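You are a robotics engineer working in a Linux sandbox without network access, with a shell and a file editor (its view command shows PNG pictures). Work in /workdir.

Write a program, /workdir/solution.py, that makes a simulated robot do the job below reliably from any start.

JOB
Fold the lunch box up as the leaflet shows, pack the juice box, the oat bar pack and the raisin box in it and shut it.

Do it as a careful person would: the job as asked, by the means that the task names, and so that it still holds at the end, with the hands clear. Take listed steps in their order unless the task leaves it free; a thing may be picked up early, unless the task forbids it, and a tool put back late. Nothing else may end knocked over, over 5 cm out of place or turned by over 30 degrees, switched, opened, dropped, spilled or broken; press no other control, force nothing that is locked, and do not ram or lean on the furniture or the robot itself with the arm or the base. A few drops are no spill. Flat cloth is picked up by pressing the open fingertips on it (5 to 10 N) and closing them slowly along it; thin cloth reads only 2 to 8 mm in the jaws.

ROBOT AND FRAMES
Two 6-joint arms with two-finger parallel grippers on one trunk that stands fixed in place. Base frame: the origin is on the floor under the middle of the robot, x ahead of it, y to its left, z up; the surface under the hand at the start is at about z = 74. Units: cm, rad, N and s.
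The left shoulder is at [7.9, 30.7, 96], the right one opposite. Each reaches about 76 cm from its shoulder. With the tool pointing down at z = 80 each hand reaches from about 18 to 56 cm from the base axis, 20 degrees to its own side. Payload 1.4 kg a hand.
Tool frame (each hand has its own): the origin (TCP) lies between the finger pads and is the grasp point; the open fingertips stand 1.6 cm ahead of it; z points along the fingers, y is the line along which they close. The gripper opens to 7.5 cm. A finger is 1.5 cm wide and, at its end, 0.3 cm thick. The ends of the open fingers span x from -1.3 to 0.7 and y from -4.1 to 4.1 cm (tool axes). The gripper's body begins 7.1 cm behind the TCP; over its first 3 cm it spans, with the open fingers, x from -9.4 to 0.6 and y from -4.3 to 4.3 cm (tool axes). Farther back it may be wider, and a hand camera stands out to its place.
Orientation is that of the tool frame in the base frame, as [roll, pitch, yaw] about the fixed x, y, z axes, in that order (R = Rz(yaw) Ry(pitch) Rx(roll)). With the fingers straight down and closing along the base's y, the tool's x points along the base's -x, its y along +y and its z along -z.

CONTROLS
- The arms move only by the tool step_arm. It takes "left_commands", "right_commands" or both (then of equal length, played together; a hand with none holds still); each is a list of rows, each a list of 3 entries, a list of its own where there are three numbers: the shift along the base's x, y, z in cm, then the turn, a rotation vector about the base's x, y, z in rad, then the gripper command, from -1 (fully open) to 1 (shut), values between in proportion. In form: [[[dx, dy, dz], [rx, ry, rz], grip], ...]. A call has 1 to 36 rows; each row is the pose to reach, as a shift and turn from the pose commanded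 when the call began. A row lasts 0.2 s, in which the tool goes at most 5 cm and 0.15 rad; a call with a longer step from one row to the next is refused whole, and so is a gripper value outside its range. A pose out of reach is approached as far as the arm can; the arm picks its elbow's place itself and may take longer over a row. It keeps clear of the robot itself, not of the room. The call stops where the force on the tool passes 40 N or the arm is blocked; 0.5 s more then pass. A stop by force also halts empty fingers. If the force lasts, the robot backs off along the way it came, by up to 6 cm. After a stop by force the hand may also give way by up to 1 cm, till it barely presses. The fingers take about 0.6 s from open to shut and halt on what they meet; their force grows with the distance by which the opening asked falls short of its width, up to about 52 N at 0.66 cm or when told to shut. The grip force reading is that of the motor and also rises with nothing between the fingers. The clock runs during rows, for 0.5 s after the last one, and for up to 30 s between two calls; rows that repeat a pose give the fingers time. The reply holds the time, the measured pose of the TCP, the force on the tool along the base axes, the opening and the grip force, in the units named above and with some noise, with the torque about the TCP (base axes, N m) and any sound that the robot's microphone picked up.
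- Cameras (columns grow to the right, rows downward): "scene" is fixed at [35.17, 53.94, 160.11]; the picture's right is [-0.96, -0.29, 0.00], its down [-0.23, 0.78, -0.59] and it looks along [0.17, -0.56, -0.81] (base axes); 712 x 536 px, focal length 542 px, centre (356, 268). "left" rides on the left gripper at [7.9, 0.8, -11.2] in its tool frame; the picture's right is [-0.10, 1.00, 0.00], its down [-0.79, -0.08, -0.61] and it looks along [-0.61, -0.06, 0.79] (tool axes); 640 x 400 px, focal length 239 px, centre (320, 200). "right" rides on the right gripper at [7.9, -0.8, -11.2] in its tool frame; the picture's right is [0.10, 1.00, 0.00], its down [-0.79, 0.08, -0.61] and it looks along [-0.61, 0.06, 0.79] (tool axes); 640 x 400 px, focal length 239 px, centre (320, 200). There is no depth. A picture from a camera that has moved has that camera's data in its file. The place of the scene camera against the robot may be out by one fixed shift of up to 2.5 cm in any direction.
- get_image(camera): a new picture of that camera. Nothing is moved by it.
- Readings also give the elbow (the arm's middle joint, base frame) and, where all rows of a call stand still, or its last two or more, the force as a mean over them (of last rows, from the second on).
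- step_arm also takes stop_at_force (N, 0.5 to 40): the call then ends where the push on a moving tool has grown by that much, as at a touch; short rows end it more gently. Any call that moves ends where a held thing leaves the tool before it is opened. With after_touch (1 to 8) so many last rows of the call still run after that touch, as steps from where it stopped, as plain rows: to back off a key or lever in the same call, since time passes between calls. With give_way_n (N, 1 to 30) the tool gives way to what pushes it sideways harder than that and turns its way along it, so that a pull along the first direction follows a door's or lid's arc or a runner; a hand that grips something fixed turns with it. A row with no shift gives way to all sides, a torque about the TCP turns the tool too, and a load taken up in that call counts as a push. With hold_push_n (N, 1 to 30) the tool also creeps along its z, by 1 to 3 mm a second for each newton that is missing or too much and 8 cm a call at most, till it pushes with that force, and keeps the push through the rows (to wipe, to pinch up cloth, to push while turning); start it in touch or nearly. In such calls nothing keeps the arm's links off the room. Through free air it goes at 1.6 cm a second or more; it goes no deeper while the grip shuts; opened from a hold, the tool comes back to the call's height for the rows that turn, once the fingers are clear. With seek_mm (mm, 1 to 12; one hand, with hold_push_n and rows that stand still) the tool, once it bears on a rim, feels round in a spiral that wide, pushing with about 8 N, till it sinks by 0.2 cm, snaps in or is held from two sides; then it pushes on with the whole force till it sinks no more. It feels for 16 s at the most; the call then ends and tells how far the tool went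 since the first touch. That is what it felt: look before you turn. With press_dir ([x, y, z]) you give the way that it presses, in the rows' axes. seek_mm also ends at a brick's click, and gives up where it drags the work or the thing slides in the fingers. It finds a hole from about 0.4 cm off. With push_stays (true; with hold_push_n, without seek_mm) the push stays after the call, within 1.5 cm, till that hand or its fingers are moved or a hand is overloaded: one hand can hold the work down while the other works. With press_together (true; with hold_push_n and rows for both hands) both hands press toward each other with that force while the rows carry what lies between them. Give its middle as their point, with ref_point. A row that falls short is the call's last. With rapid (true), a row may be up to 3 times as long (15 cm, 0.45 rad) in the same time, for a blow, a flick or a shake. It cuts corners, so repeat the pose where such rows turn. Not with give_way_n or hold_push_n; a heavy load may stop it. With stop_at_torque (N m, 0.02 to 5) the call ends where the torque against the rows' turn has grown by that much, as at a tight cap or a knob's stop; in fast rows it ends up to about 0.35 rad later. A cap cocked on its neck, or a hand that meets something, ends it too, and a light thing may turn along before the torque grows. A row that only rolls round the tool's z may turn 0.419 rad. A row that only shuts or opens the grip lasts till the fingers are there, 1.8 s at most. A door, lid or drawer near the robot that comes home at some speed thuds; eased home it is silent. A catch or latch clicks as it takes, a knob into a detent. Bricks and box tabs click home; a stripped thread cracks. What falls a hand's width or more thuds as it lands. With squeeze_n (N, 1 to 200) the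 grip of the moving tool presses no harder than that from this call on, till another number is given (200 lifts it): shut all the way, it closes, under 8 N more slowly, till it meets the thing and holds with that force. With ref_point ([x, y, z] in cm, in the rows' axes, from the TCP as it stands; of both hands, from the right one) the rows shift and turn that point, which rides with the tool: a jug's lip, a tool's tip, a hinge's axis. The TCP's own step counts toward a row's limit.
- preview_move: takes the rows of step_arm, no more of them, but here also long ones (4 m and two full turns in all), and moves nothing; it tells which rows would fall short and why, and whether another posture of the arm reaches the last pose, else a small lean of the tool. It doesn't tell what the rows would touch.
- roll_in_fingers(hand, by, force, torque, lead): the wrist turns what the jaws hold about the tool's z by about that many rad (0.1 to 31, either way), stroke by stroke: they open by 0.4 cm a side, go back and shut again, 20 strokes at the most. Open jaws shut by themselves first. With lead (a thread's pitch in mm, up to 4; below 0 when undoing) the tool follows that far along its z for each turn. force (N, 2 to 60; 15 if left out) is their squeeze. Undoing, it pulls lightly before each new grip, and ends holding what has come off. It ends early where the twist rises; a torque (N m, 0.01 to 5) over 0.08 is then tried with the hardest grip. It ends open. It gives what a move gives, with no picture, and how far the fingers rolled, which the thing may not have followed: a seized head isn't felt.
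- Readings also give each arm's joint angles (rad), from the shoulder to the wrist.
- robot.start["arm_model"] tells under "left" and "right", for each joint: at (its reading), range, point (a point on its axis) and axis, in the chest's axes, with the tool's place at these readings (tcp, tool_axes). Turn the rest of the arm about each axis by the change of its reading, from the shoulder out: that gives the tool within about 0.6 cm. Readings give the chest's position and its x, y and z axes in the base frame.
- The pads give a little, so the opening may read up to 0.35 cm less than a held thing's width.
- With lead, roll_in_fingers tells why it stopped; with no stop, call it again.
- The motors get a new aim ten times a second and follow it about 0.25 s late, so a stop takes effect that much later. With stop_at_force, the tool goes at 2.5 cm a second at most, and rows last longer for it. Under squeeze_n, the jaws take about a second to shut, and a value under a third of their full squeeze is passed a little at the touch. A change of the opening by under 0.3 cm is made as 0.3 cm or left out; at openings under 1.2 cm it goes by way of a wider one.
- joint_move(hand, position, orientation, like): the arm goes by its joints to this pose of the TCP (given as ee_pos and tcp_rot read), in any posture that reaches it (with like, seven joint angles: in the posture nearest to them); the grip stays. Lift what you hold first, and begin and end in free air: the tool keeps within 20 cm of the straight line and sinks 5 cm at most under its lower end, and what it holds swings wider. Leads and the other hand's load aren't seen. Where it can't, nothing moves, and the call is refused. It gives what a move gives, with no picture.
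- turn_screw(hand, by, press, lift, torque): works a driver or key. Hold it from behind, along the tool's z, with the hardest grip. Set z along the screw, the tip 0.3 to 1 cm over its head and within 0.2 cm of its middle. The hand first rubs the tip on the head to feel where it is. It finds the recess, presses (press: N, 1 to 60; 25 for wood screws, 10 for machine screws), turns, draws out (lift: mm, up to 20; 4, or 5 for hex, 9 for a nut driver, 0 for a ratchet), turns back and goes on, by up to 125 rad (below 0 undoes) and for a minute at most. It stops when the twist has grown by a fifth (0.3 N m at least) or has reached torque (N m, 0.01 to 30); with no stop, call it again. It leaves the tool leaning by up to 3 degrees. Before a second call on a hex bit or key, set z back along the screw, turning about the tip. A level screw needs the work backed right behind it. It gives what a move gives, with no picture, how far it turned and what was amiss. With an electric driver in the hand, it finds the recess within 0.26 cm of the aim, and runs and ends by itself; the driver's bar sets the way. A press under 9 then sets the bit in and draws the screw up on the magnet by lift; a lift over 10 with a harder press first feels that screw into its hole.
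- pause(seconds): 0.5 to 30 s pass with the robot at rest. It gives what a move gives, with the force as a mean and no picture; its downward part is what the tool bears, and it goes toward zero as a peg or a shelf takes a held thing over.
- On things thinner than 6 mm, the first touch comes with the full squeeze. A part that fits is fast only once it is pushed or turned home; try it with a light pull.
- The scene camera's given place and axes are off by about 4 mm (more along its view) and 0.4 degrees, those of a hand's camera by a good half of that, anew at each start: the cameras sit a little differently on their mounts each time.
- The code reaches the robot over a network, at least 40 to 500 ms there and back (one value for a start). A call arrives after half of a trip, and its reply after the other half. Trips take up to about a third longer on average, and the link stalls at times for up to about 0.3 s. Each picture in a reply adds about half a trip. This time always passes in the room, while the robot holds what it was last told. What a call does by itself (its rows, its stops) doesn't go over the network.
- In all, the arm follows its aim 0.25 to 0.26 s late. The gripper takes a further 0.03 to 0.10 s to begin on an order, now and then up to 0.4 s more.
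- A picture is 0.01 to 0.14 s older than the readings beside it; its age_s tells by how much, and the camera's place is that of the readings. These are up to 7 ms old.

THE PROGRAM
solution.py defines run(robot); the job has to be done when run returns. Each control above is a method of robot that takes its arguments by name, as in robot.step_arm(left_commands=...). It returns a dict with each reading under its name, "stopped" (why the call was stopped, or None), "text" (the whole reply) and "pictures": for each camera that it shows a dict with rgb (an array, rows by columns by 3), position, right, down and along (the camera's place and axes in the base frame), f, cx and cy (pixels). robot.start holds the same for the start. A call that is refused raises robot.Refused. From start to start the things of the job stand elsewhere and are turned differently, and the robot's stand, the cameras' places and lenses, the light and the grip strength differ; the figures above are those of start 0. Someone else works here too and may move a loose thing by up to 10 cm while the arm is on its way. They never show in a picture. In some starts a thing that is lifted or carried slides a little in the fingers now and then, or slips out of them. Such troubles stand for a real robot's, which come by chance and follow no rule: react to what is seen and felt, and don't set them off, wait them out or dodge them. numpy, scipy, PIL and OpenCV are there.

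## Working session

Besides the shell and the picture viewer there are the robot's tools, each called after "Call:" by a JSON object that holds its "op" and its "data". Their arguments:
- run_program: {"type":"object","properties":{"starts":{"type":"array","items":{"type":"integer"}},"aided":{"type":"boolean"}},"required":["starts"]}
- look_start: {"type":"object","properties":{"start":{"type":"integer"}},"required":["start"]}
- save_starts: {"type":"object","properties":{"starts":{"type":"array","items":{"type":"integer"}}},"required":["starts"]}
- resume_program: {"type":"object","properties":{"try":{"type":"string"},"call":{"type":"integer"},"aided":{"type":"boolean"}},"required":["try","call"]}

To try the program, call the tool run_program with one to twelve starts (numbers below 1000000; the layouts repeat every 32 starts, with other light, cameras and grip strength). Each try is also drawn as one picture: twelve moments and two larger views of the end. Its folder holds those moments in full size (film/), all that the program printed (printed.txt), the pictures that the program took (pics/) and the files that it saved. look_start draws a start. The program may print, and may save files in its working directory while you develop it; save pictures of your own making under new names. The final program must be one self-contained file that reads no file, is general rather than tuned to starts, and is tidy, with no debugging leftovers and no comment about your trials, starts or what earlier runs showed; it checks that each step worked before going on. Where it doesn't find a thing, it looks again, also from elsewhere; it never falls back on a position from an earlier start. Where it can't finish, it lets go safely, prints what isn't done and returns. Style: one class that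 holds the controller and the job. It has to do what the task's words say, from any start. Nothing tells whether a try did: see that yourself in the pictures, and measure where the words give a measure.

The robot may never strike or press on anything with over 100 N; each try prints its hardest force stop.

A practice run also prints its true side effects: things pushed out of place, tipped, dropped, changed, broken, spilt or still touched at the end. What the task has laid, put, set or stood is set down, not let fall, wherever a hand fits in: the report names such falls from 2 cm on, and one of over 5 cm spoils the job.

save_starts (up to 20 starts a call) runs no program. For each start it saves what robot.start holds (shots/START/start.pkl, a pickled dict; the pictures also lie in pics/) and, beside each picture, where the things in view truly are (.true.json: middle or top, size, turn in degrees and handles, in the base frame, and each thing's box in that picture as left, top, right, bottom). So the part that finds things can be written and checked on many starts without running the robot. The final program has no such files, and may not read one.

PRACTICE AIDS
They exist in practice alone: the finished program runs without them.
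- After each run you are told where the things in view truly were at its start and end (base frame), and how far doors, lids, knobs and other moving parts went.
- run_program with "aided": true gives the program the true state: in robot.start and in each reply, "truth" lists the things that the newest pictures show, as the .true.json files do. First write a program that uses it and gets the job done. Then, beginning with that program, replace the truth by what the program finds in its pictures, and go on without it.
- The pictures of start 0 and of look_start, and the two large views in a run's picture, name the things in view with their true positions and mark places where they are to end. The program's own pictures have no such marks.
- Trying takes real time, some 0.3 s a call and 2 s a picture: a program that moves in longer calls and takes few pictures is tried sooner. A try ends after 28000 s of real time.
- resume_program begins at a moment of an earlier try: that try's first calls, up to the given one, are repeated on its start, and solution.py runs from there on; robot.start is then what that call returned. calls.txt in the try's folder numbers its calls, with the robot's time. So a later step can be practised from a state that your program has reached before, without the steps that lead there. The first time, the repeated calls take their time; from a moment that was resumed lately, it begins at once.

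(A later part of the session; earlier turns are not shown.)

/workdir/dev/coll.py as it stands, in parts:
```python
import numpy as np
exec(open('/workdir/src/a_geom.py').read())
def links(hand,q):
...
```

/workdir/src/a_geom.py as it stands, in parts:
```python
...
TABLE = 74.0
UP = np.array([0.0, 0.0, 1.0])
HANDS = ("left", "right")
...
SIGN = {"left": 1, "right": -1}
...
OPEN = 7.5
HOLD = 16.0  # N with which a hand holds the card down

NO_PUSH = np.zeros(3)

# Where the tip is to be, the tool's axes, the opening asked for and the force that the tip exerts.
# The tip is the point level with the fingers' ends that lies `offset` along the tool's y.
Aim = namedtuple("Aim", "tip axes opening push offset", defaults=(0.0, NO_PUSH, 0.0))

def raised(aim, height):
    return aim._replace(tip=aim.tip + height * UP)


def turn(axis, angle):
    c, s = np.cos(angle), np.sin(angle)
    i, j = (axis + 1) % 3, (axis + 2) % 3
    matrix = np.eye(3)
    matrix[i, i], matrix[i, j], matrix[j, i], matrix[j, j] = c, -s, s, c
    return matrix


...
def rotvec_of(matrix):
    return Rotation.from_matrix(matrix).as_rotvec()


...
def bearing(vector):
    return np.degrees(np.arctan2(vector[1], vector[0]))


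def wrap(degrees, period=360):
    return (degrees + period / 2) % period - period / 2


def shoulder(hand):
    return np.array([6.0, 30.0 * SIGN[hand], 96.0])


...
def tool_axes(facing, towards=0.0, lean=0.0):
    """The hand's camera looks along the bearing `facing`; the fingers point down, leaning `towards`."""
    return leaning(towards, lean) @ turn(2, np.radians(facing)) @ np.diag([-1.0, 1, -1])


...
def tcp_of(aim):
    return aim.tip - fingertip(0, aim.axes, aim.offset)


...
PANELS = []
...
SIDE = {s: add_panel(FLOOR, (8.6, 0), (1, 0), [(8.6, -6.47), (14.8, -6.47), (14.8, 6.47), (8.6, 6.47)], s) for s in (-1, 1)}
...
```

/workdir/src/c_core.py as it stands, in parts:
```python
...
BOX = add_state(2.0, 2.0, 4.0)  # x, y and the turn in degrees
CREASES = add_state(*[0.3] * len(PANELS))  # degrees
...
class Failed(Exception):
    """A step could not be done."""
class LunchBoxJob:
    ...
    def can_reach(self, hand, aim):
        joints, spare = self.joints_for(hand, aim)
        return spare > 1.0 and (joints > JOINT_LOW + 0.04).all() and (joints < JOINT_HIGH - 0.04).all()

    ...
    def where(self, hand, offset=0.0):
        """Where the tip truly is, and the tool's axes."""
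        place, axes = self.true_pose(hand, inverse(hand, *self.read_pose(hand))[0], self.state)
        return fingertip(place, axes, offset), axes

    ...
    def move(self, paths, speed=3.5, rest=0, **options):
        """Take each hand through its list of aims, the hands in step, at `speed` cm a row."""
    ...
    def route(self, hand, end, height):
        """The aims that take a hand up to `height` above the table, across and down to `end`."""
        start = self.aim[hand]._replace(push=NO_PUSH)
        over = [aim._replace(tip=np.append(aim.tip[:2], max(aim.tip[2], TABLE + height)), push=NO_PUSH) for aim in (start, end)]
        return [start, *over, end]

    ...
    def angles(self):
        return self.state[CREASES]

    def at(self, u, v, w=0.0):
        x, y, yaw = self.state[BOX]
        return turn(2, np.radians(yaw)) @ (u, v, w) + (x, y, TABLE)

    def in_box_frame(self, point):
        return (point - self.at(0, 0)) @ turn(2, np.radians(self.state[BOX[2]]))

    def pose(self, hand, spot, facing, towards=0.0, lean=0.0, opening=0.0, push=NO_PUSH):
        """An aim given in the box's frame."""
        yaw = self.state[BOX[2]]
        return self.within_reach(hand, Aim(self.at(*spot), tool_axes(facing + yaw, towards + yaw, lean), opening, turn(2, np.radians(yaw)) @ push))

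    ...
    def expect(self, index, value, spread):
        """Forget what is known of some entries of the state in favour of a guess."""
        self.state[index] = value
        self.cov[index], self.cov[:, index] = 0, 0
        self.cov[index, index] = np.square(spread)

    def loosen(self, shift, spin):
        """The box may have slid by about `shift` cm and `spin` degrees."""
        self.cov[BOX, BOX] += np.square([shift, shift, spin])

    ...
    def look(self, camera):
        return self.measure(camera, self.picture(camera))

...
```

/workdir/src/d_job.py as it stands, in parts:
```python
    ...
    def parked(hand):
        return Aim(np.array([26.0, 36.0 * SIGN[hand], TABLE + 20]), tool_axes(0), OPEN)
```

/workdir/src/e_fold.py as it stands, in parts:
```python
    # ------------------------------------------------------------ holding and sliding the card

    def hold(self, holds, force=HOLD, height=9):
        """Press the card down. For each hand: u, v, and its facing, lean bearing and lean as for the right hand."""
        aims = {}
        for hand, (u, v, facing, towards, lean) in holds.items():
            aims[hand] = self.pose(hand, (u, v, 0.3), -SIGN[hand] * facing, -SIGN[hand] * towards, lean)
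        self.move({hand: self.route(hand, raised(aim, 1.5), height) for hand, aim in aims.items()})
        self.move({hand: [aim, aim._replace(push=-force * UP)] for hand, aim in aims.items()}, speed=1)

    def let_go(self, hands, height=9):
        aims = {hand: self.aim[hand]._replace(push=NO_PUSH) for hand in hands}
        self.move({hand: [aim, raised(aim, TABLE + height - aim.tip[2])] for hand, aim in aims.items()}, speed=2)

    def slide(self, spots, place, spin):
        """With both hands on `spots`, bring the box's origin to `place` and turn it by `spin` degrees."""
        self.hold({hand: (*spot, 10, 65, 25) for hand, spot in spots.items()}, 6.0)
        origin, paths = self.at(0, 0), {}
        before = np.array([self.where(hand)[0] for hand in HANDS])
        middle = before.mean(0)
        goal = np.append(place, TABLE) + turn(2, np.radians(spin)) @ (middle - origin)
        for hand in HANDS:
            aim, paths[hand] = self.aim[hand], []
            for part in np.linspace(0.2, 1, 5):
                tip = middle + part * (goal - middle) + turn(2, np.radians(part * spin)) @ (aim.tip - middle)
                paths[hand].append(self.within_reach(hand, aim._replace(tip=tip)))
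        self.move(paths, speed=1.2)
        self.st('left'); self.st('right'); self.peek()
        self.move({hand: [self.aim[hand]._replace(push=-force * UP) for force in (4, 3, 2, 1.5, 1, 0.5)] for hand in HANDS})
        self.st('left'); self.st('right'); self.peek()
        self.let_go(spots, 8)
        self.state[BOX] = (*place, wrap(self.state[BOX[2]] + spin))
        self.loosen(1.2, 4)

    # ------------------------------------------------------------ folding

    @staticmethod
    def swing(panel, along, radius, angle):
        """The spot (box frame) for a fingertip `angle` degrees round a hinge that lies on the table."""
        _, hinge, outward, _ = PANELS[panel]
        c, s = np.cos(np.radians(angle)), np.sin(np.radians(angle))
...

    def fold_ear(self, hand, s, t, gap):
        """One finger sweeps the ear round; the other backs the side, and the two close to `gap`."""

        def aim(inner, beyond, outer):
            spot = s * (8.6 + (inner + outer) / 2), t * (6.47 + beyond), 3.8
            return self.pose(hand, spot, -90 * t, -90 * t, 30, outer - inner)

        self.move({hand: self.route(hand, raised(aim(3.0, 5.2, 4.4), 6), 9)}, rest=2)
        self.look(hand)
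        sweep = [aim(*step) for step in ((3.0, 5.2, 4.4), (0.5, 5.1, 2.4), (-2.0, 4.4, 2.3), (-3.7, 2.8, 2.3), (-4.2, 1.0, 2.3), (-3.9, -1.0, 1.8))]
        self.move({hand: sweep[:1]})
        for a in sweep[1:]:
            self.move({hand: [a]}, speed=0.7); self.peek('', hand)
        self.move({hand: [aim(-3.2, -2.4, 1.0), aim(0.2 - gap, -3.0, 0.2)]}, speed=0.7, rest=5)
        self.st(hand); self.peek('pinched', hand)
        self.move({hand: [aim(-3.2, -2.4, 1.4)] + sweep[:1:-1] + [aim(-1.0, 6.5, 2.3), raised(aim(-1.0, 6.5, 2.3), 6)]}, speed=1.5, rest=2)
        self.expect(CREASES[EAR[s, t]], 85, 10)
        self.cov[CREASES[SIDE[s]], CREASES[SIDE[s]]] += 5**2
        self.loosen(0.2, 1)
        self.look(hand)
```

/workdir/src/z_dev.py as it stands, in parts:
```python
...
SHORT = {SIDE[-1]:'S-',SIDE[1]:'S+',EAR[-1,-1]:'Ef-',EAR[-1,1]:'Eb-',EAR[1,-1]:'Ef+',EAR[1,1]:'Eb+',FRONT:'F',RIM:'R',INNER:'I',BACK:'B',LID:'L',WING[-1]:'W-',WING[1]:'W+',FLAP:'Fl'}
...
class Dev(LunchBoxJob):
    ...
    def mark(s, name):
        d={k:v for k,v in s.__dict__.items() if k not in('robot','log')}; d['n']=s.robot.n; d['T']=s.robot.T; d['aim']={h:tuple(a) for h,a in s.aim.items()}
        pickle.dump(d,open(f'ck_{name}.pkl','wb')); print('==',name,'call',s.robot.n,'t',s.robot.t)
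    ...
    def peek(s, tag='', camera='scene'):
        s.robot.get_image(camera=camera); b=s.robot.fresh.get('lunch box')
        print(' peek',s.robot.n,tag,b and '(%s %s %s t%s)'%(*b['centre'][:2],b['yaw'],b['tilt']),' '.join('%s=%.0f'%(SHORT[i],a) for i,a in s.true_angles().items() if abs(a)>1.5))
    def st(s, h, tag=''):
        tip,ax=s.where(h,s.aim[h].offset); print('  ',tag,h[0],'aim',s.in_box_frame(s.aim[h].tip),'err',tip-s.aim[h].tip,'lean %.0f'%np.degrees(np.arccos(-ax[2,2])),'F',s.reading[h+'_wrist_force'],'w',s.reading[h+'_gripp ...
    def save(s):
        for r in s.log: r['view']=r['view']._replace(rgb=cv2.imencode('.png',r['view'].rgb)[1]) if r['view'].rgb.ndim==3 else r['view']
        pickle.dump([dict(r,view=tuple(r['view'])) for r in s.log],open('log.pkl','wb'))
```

View /workdir/dev/v.png

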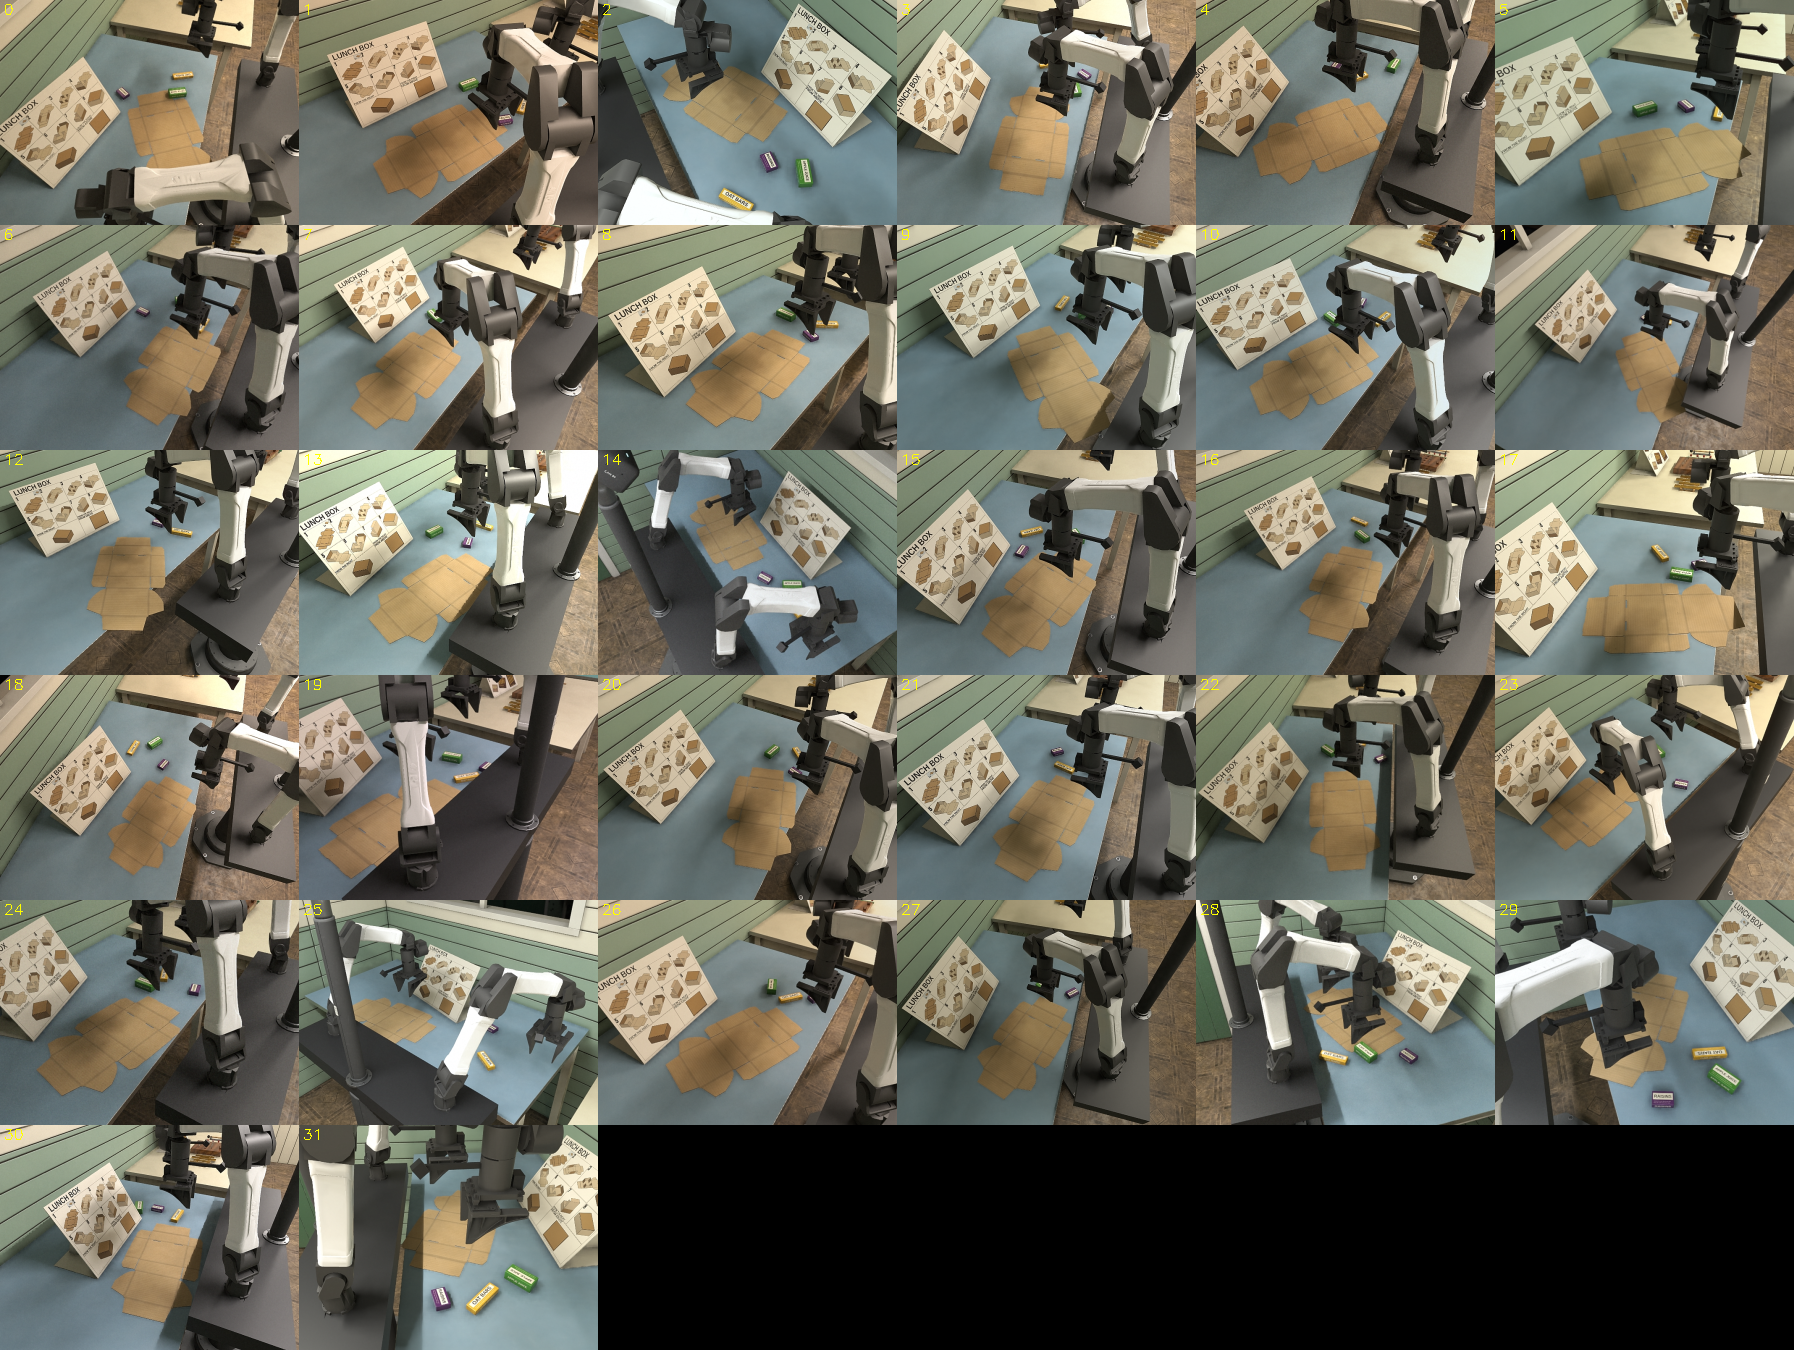

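```bash
cd /workdir; python3 - <<'E'
s=open('src/e_fold.py').read()
ear=s[s.index('    def fold_ear'):]
new='''    # ------------------------------------------------------------ holding and sliding the card

    def press(self, aims, force, height=9):
        """Put each hand's shut fingers on its aim and press down."""
        self.move({hand: self.route(hand, raised(aim, 1.5), height) for hand, aim in aims.items()})
        self.move({hand: [aim, aim._replace(push=-force * UP)] for hand, aim in aims.items()}, speed=1)

    def hold(self, hand, u, v, facing, towards, lean):
        self.press({hand: self.pose(hand, (u, v, 0.2), facing, towards, lean)}, HOLD)

    def let_go(self, hands, height=9):
        aims = {hand: self.aim[hand]._replace(push=NO_PUSH) for hand in hands}
        self.move({hand: [aim, raised(aim, TABLE + height - aim.tip[2])] for hand, aim in aims.items()}, speed=2)

    def sliding_aim(self, hand, tip):
        """An aim for a fingertip that slides the blank, or None if the hand can't do that there."""
        aims = (Aim(tip, tool_axes(0, bearing(tip - shoulder(hand)), lean)) for lean in (20, 26, 32, 38))
        return next((aim for aim in aims if self.can_reach(hand, aim)), None) if tip[0] > max(NEAREST, self.edge + 2.5) else None

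    def slide(self, shift, spin):
        """With a fingertip on each of two far-apart panels, shift and turn the blank as far as the hands can."""
        middle, parts, tracks = self.at(0, MIDDLE), np.linspace(0, 1, 13), {hand: [] for hand in HANDS}
        for panel in PANELS[1:]:
            spot = self.at(*panel.outline.mean(0), 0.2)
            tips = [middle + part * shift + turn(2, np.radians(part * spin)) @ (spot - middle) for part in parts]
            for hand in HANDS if np.ptp(panel.outline, axis=0).min() > 3 else ():
                tracks[hand].append([self.sliding_aim(hand, tip) for tip in tips])

        def merit(pair):
            fits = [bool(a and b) and a.tip[1] - b.tip[1] > 16 and np.linalg.norm(a.tip - b.tip) > 22 for a, b in zip(*pair)]
            steps = (fits + [False]).index(False)
            return steps, steps and pair[0][0].tip[1] - pair[1][0].tip[1]

        pair = max(((a, b) for a in tracks["left"] for b in tracks["right"]), key=merit)
        steps = merit(pair)[0]
        if steps < 2:
            return False
        self.press({hand: track[0] for hand, track in zip(HANDS, pair)}, SLIDE_PRESS)
        self.move({hand: [aim._replace(push=-SLIDE_PRESS * UP) for aim in track[1:steps]] for hand, track in zip(HANDS, pair)}, speed=1.5, rest=1)
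        self.let_go(HANDS, 12)
        part = parts[steps - 1]
        self.state[BOX[2]] = wrap(self.state[BOX[2]] + part * spin)
        self.state[BOX[:2]] += (middle + part * shift - self.at(0, MIDDLE))[:2]
        self.loosen(1 + 0.1 * part * np.linalg.norm(shift), 3 + 0.1 * part * abs(spin))
        return True

    # ------------------------------------------------------------ folding

    @staticmethod
    def swing(panel, along, radius, angle, drop=0.0):
        """The spot (box frame) `angle` degrees round a hinge that lies on the table."""
        _, hinge, outward, _ = PANELS[panel]
        c, s = np.cos(np.radians(angle)), np.sin(np.radians(angle))
        return (*(hinge + along * np.abs(outward[::-1]) + radius * c * outward), radius * s - drop)

    def catch_edge(self, hand, panel, along, length):
        """Lift a flat panel by the friction of one finger pad on its edge, until it keeps a gap."""
        outward = np.append(PANELS[panel].outward, 0)

        def aim(radius, angle=0, inward=0.0, down=0.0):
            push = -inward * (np.cos(np.radians(angle)) * outward + np.sin(np.radians(angle)) * UP) - down * UP
            facing = bearing(outward) + 90 * np.sign(wrap(-90 * SIGN[hand] + 20 * SIGN[hand] - bearing(outward)))
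            aim = self.pose(hand, self.swing(panel, along, radius, angle, 0.1), facing, bearing(-outward), UNDERCUT, OPEN, push)
            return aim._replace(offset=np.sign(aim.axes[:, 1] @ (self.at(*outward) - self.at(0, 0))) * OPEN / 2)

        def reached():
            tip = self.in_box_frame(self.where(hand, self.aim[hand].offset)[0])
            return np.hypot((tip[:2] - PANELS[panel].hinge) @ outward[:2], tip[2])

        for attempt in range(5):
            self.move({hand: self.route(hand, raised(aim(length + 1), 5), 9 if attempt == 0 else 5)}, rest=2)
            self.look(hand)
            self.move({hand: [raised(aim(length + 1), 1)]})
            self.move({hand: [aim(length + 1, 0, 0, 1), aim(length - 0.3, 0, 0, 1), aim(length - 0.3, 0, EDGE_PUSH, 1)]}, speed=0.4, rest=1)
            touch = reached()
            self.move({hand: [aim(length - 0.3, angle, EDGE_PUSH) for angle in (0, 7, 14, 22, 30)]}, speed=0.4)
            print('   catch', SHORT[panel], attempt, '%.2f %.2f' % (touch - length, reached() - length))
            self.loosen(0.2, 0.7)
            if reached() > touch - 0.7 and reached() > length - 1.2:
                self.move({hand: [aim(length - 0.3, 30), raised(aim(length + 1, 25), 1), raised(aim(length + 1, 25), 3)]}, speed=1.5)
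                self.expect(CREASES[panel], 11, 3)
                return
        raise Failed("a panel's edge could not be lifted")

    def crease(self, hand, panel, along, length, angle, posture, wait):
        """Carry a panel that stands off the table `angle` degrees round its hinge and let it spring back."""
        outward, start = np.append(PANELS[panel].outward, 0), self.angles[panel]

        def aim(radius, angle, drop=0.0):
            return self.pose(hand, np.array(self.swing(panel, along, radius, angle, drop)) + 0.35 * outward * max(0, np.sin(np.radians(angle + 45))), *posture)

        def carrying(angle):
            return aim(length - 0.7, angle, 1.1) if angle < 80 else aim(length - 1.7, angle)

        outside = aim(length + 1.5, start, 1.1)
        self.move({hand: [raised(outside, 5)._replace(opening=self.aim[hand].opening), raised(outside, 5), outside]})
        arc = [carrying(a) for a in np.linspace(start, angle, int((angle - start) / 10))]
        self.move({hand: arc}, speed=0.7, rest=int(5 * wait))
        self.st(hand); self.peek('held', hand)
        rest = 0.6 * angle - 5
        back = [aim(length - 1.7, a) for a in np.linspace(angle, rest - 12, 5)]
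        clear = aim(length + 1, rest - 25)
        self.move({hand: back + [clear, raised(clear, 5)]}, speed=1.5, rest=2)
        self.expect(CREASES[panel], rest, 8)
        self.loosen(0.3, 1)
        self.look(hand)

'''
open('src/e_fold.py','w').write(new+ear)
p='src/a_geom.py'; s=open(p).read()
s=s.replace('''HOLD = 16.0  # N with which a hand holds the card down
''','''HOLD = 16.0  # N with which a hand holds the card down
SLIDE_PRESS = 5.0
EDGE_PUSH = 3.5
UNDERCUT = 2.5
NEAREST = 20.5  # nearer than this x the hand would meet the robot's shoulder plate
MIDDLE = 5.5  # v of the middle of the flat blank
''')
open(p,'w').write(s)
E
cat > dev/f4.py <<'E'
def run(robot):
    j=Dev(robot,'/workdir/runs/013_start22/ck_cal.pkl'); j.use_truth=True; j.edge=19
    try:
        for place,yaw in (((33,20),13),((32,20),70),((32,20),70),((32,20),0),((32,20),0),((36,23),0)):
            shift=np.append(place,TABLE)-j.at(0,MIDDLE); spin=wrap(yaw-j.state[BOX[2]])
            ok=j.slide(shift,spin); print('slide',shift,spin,ok,j.state[BOX],[j.in_box_frame(j.aim[h].tip)[:2] for h in HANDS])
            for h in HANDS: j.look(h)
        j.mark('pos')
        j.move({'left':[j.parked('left')]})
        j.hold('right',-4,-4,-15,55,35)
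        j.catch_edge('left',SIDE[1],1,6.2)
        j.crease('left',SIDE[1],2,6.2,137,(-90,0,0),3)
        j.mark('far')
    finally: j.save()
E
./mk f4
```

```text
(no output)
```

Call:
{"op": "resume_program", "data": {"try": "013_start22", "call": 20, "aided": true}}

```text
start 22: the program crashed; ended at 170 s after 64 calls; force stops 0; side effects: lunch box is still touched; picture: runs/022_start22/film.png
truly, at the start (base frame, cm): lunch box middle [38.9, 14.1, 74.1], turned 13.0 degrees; juice box middle [52.2, -18.5, 75.5], turned -35.0 degrees; lunch box inside top [38.9, 14.2, 74.2], turned 13.0 degrees; oat bar pack middle [36.4, -24.3, 74.9], turned -127.0 degrees; raisin box middle [22.9, -16.9, 75.0], turned 37.0 degrees; lunch box left side middle [27.5, 11.4, 74.1], turned to -0.0 degrees (shut 90.0, open 0.0); lunch box left front ear middle [29.6, 2.3, 74.1], turned to -0.0 degrees (shut 90.0, open 0.0); lunch box left back ear middle [25.4, 20.6, 74.1], turned to 0.0 degrees (shut 90.0, open 0.0); lunch box front wall middle [41.1, 4.5, 74.1], turned to -0.0 degrees (shut 90.0, open 0.0); lunch box back wall middle [36.7, 23.6, 74.1], turned to -0.0 degrees (shut 90.0, open 0.0); lunch box wall top middle [41.9, 1.2, 74.1], turned to -0.0 degrees (shut 90.0, open 0.0); lunch box inner wall middle [42.6, -2.0, 74.1], turned to -0.0 degrees (shut 90.0, open 0.0); lunch box right side middle [50.3, 16.7, 74.1], turned to -0.0 degrees (shut 90.0, open 0.0); lunch box left lid wing middle [24.2, 30.8, 74.1], turned to 0.0 degrees (shut 90.0, open 0.0); lunch box lid middle [34.6, 32.8, 74.1], turned to 0.0 degrees (shut 90.0, open 0.0); lunch box right front ear middle [52.4, 7.5, 74.1], turned to -0.0 degrees (shut 90.0, open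 0.0)
truly, at the end (base frame, cm): lunch box middle [39.3, 17.6, 74.1], turned 27.0 degrees; juice box middle [52.2, -18.5, 75.5], turned -35.0 degrees; lunch box inside top [39.3, 17.7, 74.2], turned 27.0 degrees; raisin box middle [22.9, -16.9, 75.0], turned 37.0 degrees; lunch box right side middle [49.8, 22.9, 74.1], turned to 0.0 degrees (shut 90.0, open 0.0); lunch box left side middle [28.9, 12.3, 74.1], turned to 0.1 degrees (shut 90.0, open 0.0); lunch box right back ear middle [45.5, 31.3, 74.1], turned to 0.0 degrees (shut 90.0, open 0.0); lunch box front wall middle [43.8, 8.8, 74.1], turned to 0.1 degrees (shut 90.0, open 0.0); lunch box left front ear middle [33.2, 3.9, 74.1], turned to 0.0 degrees (shut 90.0, open 0.0); lunch box back wall middle [34.9, 26.4, 74.1], turned to 0.0 degrees (shut 90.0, open 0.0); lunch box wall top middle [45.3, 5.9, 74.1], turned to -0.1 degrees (shut 90.0, open 0.0); lunch box right front ear middle [54.0, 14.5, 74.1], turned to 0.0 degrees (shut 90.0, open 0.0); lunch box inner wall middle [46.8, 2.9, 74.1], turned to 0.1 degrees (shut 90.0, open 0.0); lunch box left back ear middle [24.6, 20.7, 74.1], turned to 0.0 degrees (shut 90.0, open 0.0); lunch box right lid wing middle [39.8, 39.9, 74.1], turned to 0.2 degrees (shut 90.0, open 0.0); lunch box lid middle [30.6, 34.8, 74.1], turned to -0.0 degrees (shut 90.0, open 0.0)
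truly, parts that move: lunch box left side turns from 90 (shut) to 0 (open) degrees: -0 at the start, -0 to 0.1 on the way, 0.1 at the end; lunch box left front ear turns from 90 (shut) to 0 (open) degrees: -0 at the start, -0 to -0 on the way, 0 at the end; lunch box left back ear turns from 90 (shut) to 0 (open) degrees: 0 at the start, 0 to 0 on the way, 0 at the end; lunch box front wall turns from 90 (shut) to 0 (open) degrees: -0 at the start, -0.1 to 0.1 on the way, 0.1 at the end; lunch box back wall turns from 90 (shut) to 0 (open) degrees: -0 at the start, -0.1 to -0 on the way, 0 at the end; lunch box wall top turns from 90 (shut) to 0 (open) degrees: -0 at the start, -0.3 to -0 on the way, -0.1 at the end; lunch box inner wall turns from 90 (shut) to 0 (open) degrees: -0 at the start, -0 to 0.3 on the way, 0.1 at the end; lunch box right side turns from 90 (shut) to 0 (open) degrees: -0 at the start, -0 to -0 on the way, 0 at the end
s the arm can': "row 6 (row 6: the arm would meet the robot's body; short by 0.6 cm and 0.0 rad)"}
   ! 41 {'left hand out of reach, approached as far as the arm can': "row 1 (row 1: the arm would meet the robot's body; short by 1.0 cm and 0.0 rad)"}
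   ! 42 {'left hand out of reach, approached as far as the arm can': "row 3 (row 3: the arm would meet the robot's body; short by 1.5 cm and 0.0 rad)"}
slide [0. 0. 0.] -70.0 True [32.  14.5  0. ] [array([-8.32, 20.23]), array([14.73, -7.2 ])]
 look 43 l 26/187 BAD [32.  14.5  0. ] (38.9 17.0 28.0 t0) 
 look 44 r 136/152 box [39.4 12.2 27.8] (38.9 17.0 28.0 t0) 
   ! 45 {'left hand out of reach, approached as far as the arm can': "row 2 (row 2: the arm would meet the robot's body; short by 2.0 cm and 0.0 rad)"}
   ! 46 {'left hand out of reach, approached as far as the arm can': "row 9 (row 9: the arm would meet the robot's body; short by 0.8 cm and 0.0 rad)"}
   ! 47 {'left hand out of reach, approached as far as the arm can': "row 1 (row 1: the arm would meet the robot's body; short by 1.2 cm and 0.017 rad)"}
slide [-4.87  2.96  0.  ] -27.809448284801164 True [32.  14.5  0. ] [array([-6.93, 21.62]), array([ 14.64, -14.84])]
 look 49 l 46/262 BAD [32.  14.5  0. ] (38.9 17.0 28.0 t0) 
 look 50 r 3/129 BAD [32.  14.5  0. ] (38.9 17.0 28.0 t0) 
slide [4. 3. 0.] 0.0 True [36.  17.5  0. ] [array([ 0.  , 28.41]), array([  0.  , -16.45])]
 look 55 l 148/155 box [38.3 19.4 26.6] (39.3 17.6 27.0 t0) 
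 look 56 r 96/213 box [38.5 19.  26.6] (39.3 17.6 27.0 t0) 
== pos call 56 t 108.8
 look 61 l 76/148 box [38.6 19.1 26.7] (39.3 17.6 27.0 t0) 
   catch S+ 0 -0.50 -3.19
 look 66 l 79/138 box [38.7 19.1 27. ] (39.3 17.6 27.0 t0) 
   catch S+ 1 -0.56 -3.17
 look 71 l 81/143 box [38.7 19.1 27. ] (39.3 17.6 27.0 t0) 
   catch S+ 2 -0.59 -3.19
 look 76 l 82/147 box [38.7 19.1 27.1] (39.3 17.6 27.0 t0) 
   catch S+ 3 -0.53 -3.26
 look 81 l 89/149 box [38.7 19.  27.1] (39.3 17.6 27.0 t0) 
   catch S+ 4 -0.55 -3.26
Traceback (most recent call last):
  File "solution.py", line 796, in run
    j.catch_edge('left',SIDE[1],1,6.2)
    ~~~~~~~~~~~~^^^^^^^^^^^^^^^^^^^^^^
  File "solution.py", line 690, in catch_edge
    raise Failed("a panel's edge could not be lifted")
<run_path>.Failed: a panel's edge could not be lifted
```

```bash
cd /workdir; head -c 2600 runs/022*/printed.txt | cut -c1-220; sed -n 20,48p runs/022*/calls.txt | cut -c1-170
```

```text
   ! 23 {'left hand out of reach, approached as far as the arm can': "row 3 (row 3: the arm would meet the robot's body; short by 0.5 cm and 0.0 rad)"}
slide [-4.77  0.55  0.  ] -0.08261291945399307 True [34.24 14.64 13.  ] [array([ 4.24, 27.04]), array([  4.27, -17.98])]
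 look 25 l 205/219 box [38.6 14.4 12.8] (38.8 14.0 13.0 t0) 
 look 26 r 160/179 box [38.7 14.2 13. ] (38.8 14.0 13.0 t0) 
   ! 29 {'left hand out of reach, approached as far as the arm can': "row 14 (row 14: the arm would meet the robot's body; short by 0.7 cm and 0.0 rad)"}
slide [-5.44  0.46  0.  ] 57.03473768974817 True [37.17 18.12 70.  ] [array([16.26,  8.64]), array([-13.37, -12.81])]
 look 31 l 15/198 BAD [37.2 18.1 70. ] (38.9 17.0 28.0 t0) 
 look 32 r 7/148 BAD [37.2 18.1 70. ] (38.9 17.0 28.0 t0) 
   ! 33 {'left hand out of reach, approached as far as the arm can': "row 5 (row 5: the arm would meet the robot's body; short by 2.5 cm and 0.017 rad)"}
   ! 34 {'left hand out of reach, approached as far as the arm can': "row 5 (row 5: the arm would meet the robot's body; short by 0.7 cm and 0.017 rad)"}
   ! 35 {'left hand out of reach, approached as far as the arm can': "row 1 (row 1: the arm would meet the robot's body; short by 1.5 cm and 0.0 rad)"}
   ! 36 {'left hand out of reach, approached as far as the arm can': "row 4 (row 4: the arm would meet the robot's body; short by 0.9 cm and 0.0 rad)"}
slide [0. 0. 0.] 0.0 True [37.17 18.12 70.  ] [array([10.95, 18.4 ]), array([-12.06,  -9.98])]
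 look 37 l 25/162 BAD [37.2 18.1 70. ] (38.9 17.0 28.0 t0) 
 look 38 r 19/151 BAD [37.2 18.1 70. ] (38.9 17.0 28.0 t0) 
   ! 39 {'left hand out of reach, approached as far as the arm can': "row 2 (row 2: the arm would meet the robot's body; short by 1.8 cm and 0.0 rad)"}
   ! 40 {'left hand out of reach, approached as far as the arm can': "row 6 (row 6: the arm would meet the robot's body; short by 0.6 cm and 0.0 rad)"}
   ! 41 {'left hand out of reach, approached as far as the arm can': "row 1 (row 1: the arm would meet the robot's body; short by 1.0 cm and 0.0 rad)"}
   ! 42 {'left hand out of reach, approached as far as the arm can': "row 3 (row 3: the arm would meet the robot's body; short by 1.5 cm and 0.0 rad)"}
slide [0. 0. 0.] -70.0 True [32.  14.5  0. ] [array([-8.32, 20.23]), array([14.73, -7.2 ])]
 look 43 l 26/187 BAD [32.  14.5  0. ] (38.9 17.0 28.0 t0) 
 look 44 r 136/152 box [39.4 12.2 27.8] (38.9 17.0 28.0 t0) 
   ! 45 {'left hand out of reach, approached as far as the arm can': "row 2 (row 2: the arm would meet the robot's body; short by 2.0 cm and 0.0 rad)"}
   ! 46 {'left
20 49.0 s step_arm
21 53.5 s step_arm
22 55.0 s step_arm
23 56.5 s step_arm
24 58.6 s step_arm
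25 58.9 s get_image
26 60.0 s get_image
27 63.8 s step_arm
28 65.4 s step_arm
29 69.0 s step_arm
30 71.2 s step_arm
31 71.4 s get_image
32 72.5 s get_image
33 75.1 s step_arm
34 76.8 s step_arm
35 77.9 s step_arm
36 79.4 s step_arm
37 79.7 s get_image
38 80.7 s get_image
39 82.8 s step_arm
40 84.8 s step_arm
41 85.9 s step_arm
42 87.2 s step_arm
43 87.5 s get_image
44 88.6 s get_image
45 90.7 s step_arm
46 93.3 s step_arm
47 94.4 s step_arm
48 96.3 s step_arm
```

View /workdir/runs/022_start22/film.png

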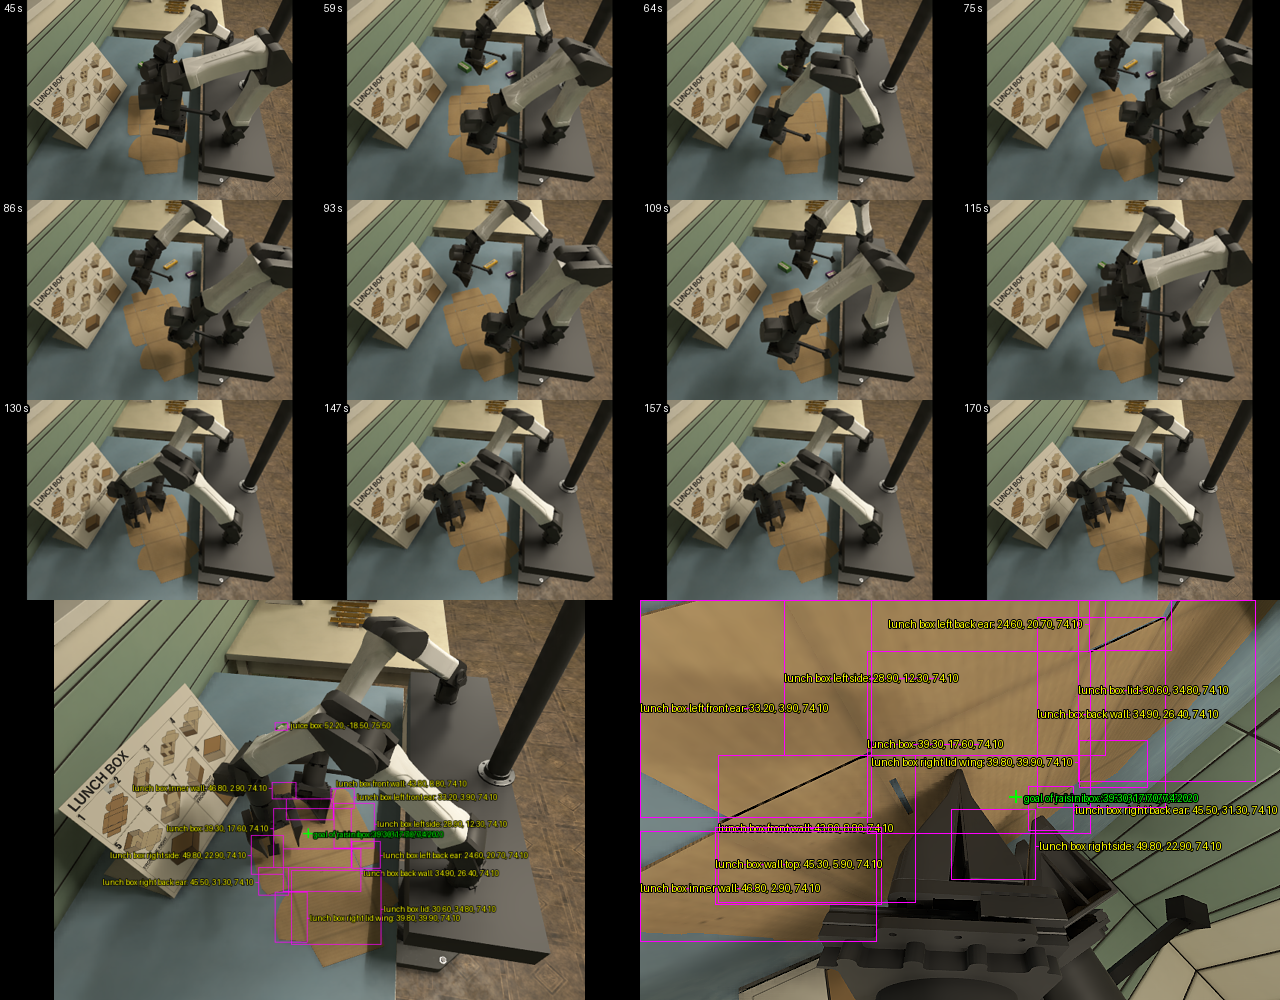

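```bash
cd /workdir; cat > dev/f5.py <<'E'
def run(robot):
    j=Dev(robot); out=[]; h='left'; rng=np.random.default_rng(0)
    p0,A0=j.sent[h]
    for k in range(260):
        y=rng.uniform(-5,52); facing=rng.uniform(-120,80); z=TABLE+rng.choice([0,0,4,8,14]); lean=rng.choice([0,0,10,20,35]); tw=rng.uniform(-120,60)
        A=tool_axes(facing,tw,lean); aims=[Aim(np.array([x,y,z]),A) for x in np.arange(38,11,-1.)]
        aims=[a for a in aims if j.can_reach(h,a)]
        if len(aims)<5: continue
        rows=[[(tcp_of(a)-p0).tolist(),rotvec_of(a.axes@A0.T).tolist(),1.] for a in aims]
        try: r=robot.preview_move(left_commands=rows)
        except robot.Refused as e: print(e); continue
        if len(out)<3: print(r['text'][:700])
        out.append(([tuple(a) for a in aims],r['text']))
    pickle.dump(out,open('prev.pkl','wb'))
E
./mk f5
```

```text
(no output)
```

Call:
{"op": "run_program", "data": {"starts": [22]}}

```text
start 22: the program ran to its end; ended at 58 s after 244 calls; force stops 0; side effects: none; picture: runs/023_start22/film.png
truly, at the start (base frame, cm): lunch box middle [38.9, 14.1, 74.1], turned 13.0 degrees; juice box middle [52.2, -18.5, 75.5], turned -35.0 degrees; lunch box inside top [38.9, 14.2, 74.2], turned 13.0 degrees; oat bar pack middle [36.4, -24.3, 74.9], turned -127.0 degrees; raisin box middle [22.9, -16.9, 75.0], turned 37.0 degrees; lunch box left side middle [27.5, 11.4, 74.1], turned to -0.0 degrees (shut 90.0, open 0.0); lunch box left front ear middle [29.6, 2.3, 74.1], turned to -0.0 degrees (shut 90.0, open 0.0); lunch box left back ear middle [25.4, 20.6, 74.1], turned to 0.0 degrees (shut 90.0, open 0.0); lunch box front wall middle [41.1, 4.5, 74.1], turned to -0.0 degrees (shut 90.0, open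 0.0); lunch box back wall middle [36.7, 23.6, 74.1], turned to -0.0 degrees (shut 90.0, open 0.0); lunch box wall top middle [41.9, 1.2, 74.1], turned to -0.0 degrees (shut 90.0, open 0.0); lunch box inner wall middle [42.6, -2.0, 74.1], turned to -0.0 degrees (shut 90.0, open 0.0); lunch box right side middle [50.3, 16.7, 74.1], turned to -0.0 degrees (shut 90.0, open 0.0); lunch box left lid wing middle [24.2, 30.8, 74.1], turned to 0.0 degrees (shut 90.0, open 0.0); lunch box lid middle [34.6, 32.8, 74.1], turned to 0.0 degrees (shut 90.0, open 0.0); lunch box right front ear middle [52.4, 7.5, 74.1], turned to -0.0 degrees (shut 90.0, open 0.0)
truly, at the end (base frame, cm): lunch box middle [38.9, 14.1, 74.1], turned 13.0 degrees; juice box middle [52.2, -18.5, 75.5], turned -35.0 degrees; lunch box inside top [38.9, 14.2, 74.2], turned 13.0 degrees; oat bar pack middle [36.4, -24.3, 74.9], turned -127.0 degrees; raisin box middle [22.9, -16.9, 75.0], turned 37.0 degrees; lunch box left side middle [27.5, 11.4, 74.1], turned to -0.0 degrees (shut 90.0, open 0.0); lunch box left front ear middle [29.6, 2.3, 74.1], turned to -0.0 degrees (shut 90.0, open 0.0); lunch box left back ear middle [25.4, 20.6, 74.1], turned to 0.0 degrees (shut 90.0, open 0.0); lunch box front wall middle [41.1, 4.5, 74.1], turned to -0.0 degrees (shut 90.0, open 0.0); lunch box back wall middle [36.7, 23.6, 74.1], turned to -0.0 degrees (shut 90.0, open 0.0); lunch box wall top middle [41.9, 1.2, 74.1], turned to -0.0 degrees (shut 90.0, open 0.0); lunch box inner wall middle [42.6, -2.0, 74.1], turned to -0.0 degrees (shut 90.0, open 0.0); lunch box right side middle [50.3, 16.7, 74.1], turned to -0.0 degrees (shut 90.0, open 0.0); lunch box left lid wing middle [24.2, 30.8, 74.1], turned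 to 0.0 degrees (shut 90.0, open 0.0); lunch box lid middle [34.6, 32.8, 74.1], turned to 0.0 degrees (shut 90.0, open 0.0); lunch box right front ear middle [52.4, 7.5, 74.1], turned to -0.0 degrees (shut 90.0, open 0.0)
truly, parts that move: lunch box left side turns from 90 (shut) to 0 (open) degrees: -0 at the start, -0 to -0 on the way, -0 at the end; lunch box left front ear turns from 90 (shut) to 0 (open) degrees: -0 at the start, -0 to -0 on the way, -0 at the end; lunch box left back ear turns from 90 (shut) to 0 (open) degrees: 0 at the start, 0 to 0 on the way, 0 at the end; lunch box front wall turns from 90 (shut) to 0 (open) degrees: -0 at the start, -0 to -0 on the way, -0 at the end; lunch box back wall turns from 90 (shut) to 0 (open) degrees: -0 at the start, -0 to -0 on the way, -0 at the end; lunch box wall top turns from 90 (shut) to 0 (open) degrees: -0 at the start, -0 to -0 on the way, -0 at the end; lunch box inner wall turns from 90 (shut) to 0 (open) degrees: -0 at the start, -0 to -0 on the way, -0 at the end; lunch box right side turns from 90 (shut) to 0 (open) degrees: -0 at the start, -0 to -0 on the way, -0 at the end
left hand would fall short: row 17, 18, 19, 20, 21, 22, 23, 24 (row 17: the arm would meet the robot's body; short by 0.5 cm and 0.0 rad; no clear posture reaches the last pose from here)
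left hand would fall short: row 15, 16, 17, 18, 19, 20, 21, 22, 23, 24, 25, 26, 27 (row 15: the arm would meet the robot's body; short by 0.8 cm and 0.0 rad; no clear posture reaches the last pose from here)
left hand would fall short: row 19, 20, 21, 22, 23, 24, 25, 26, 27 (row 19: the arm would meet the robot's body; short by 0.4 cm and 0.0 rad; no clear posture reaches the last pose from here)
```

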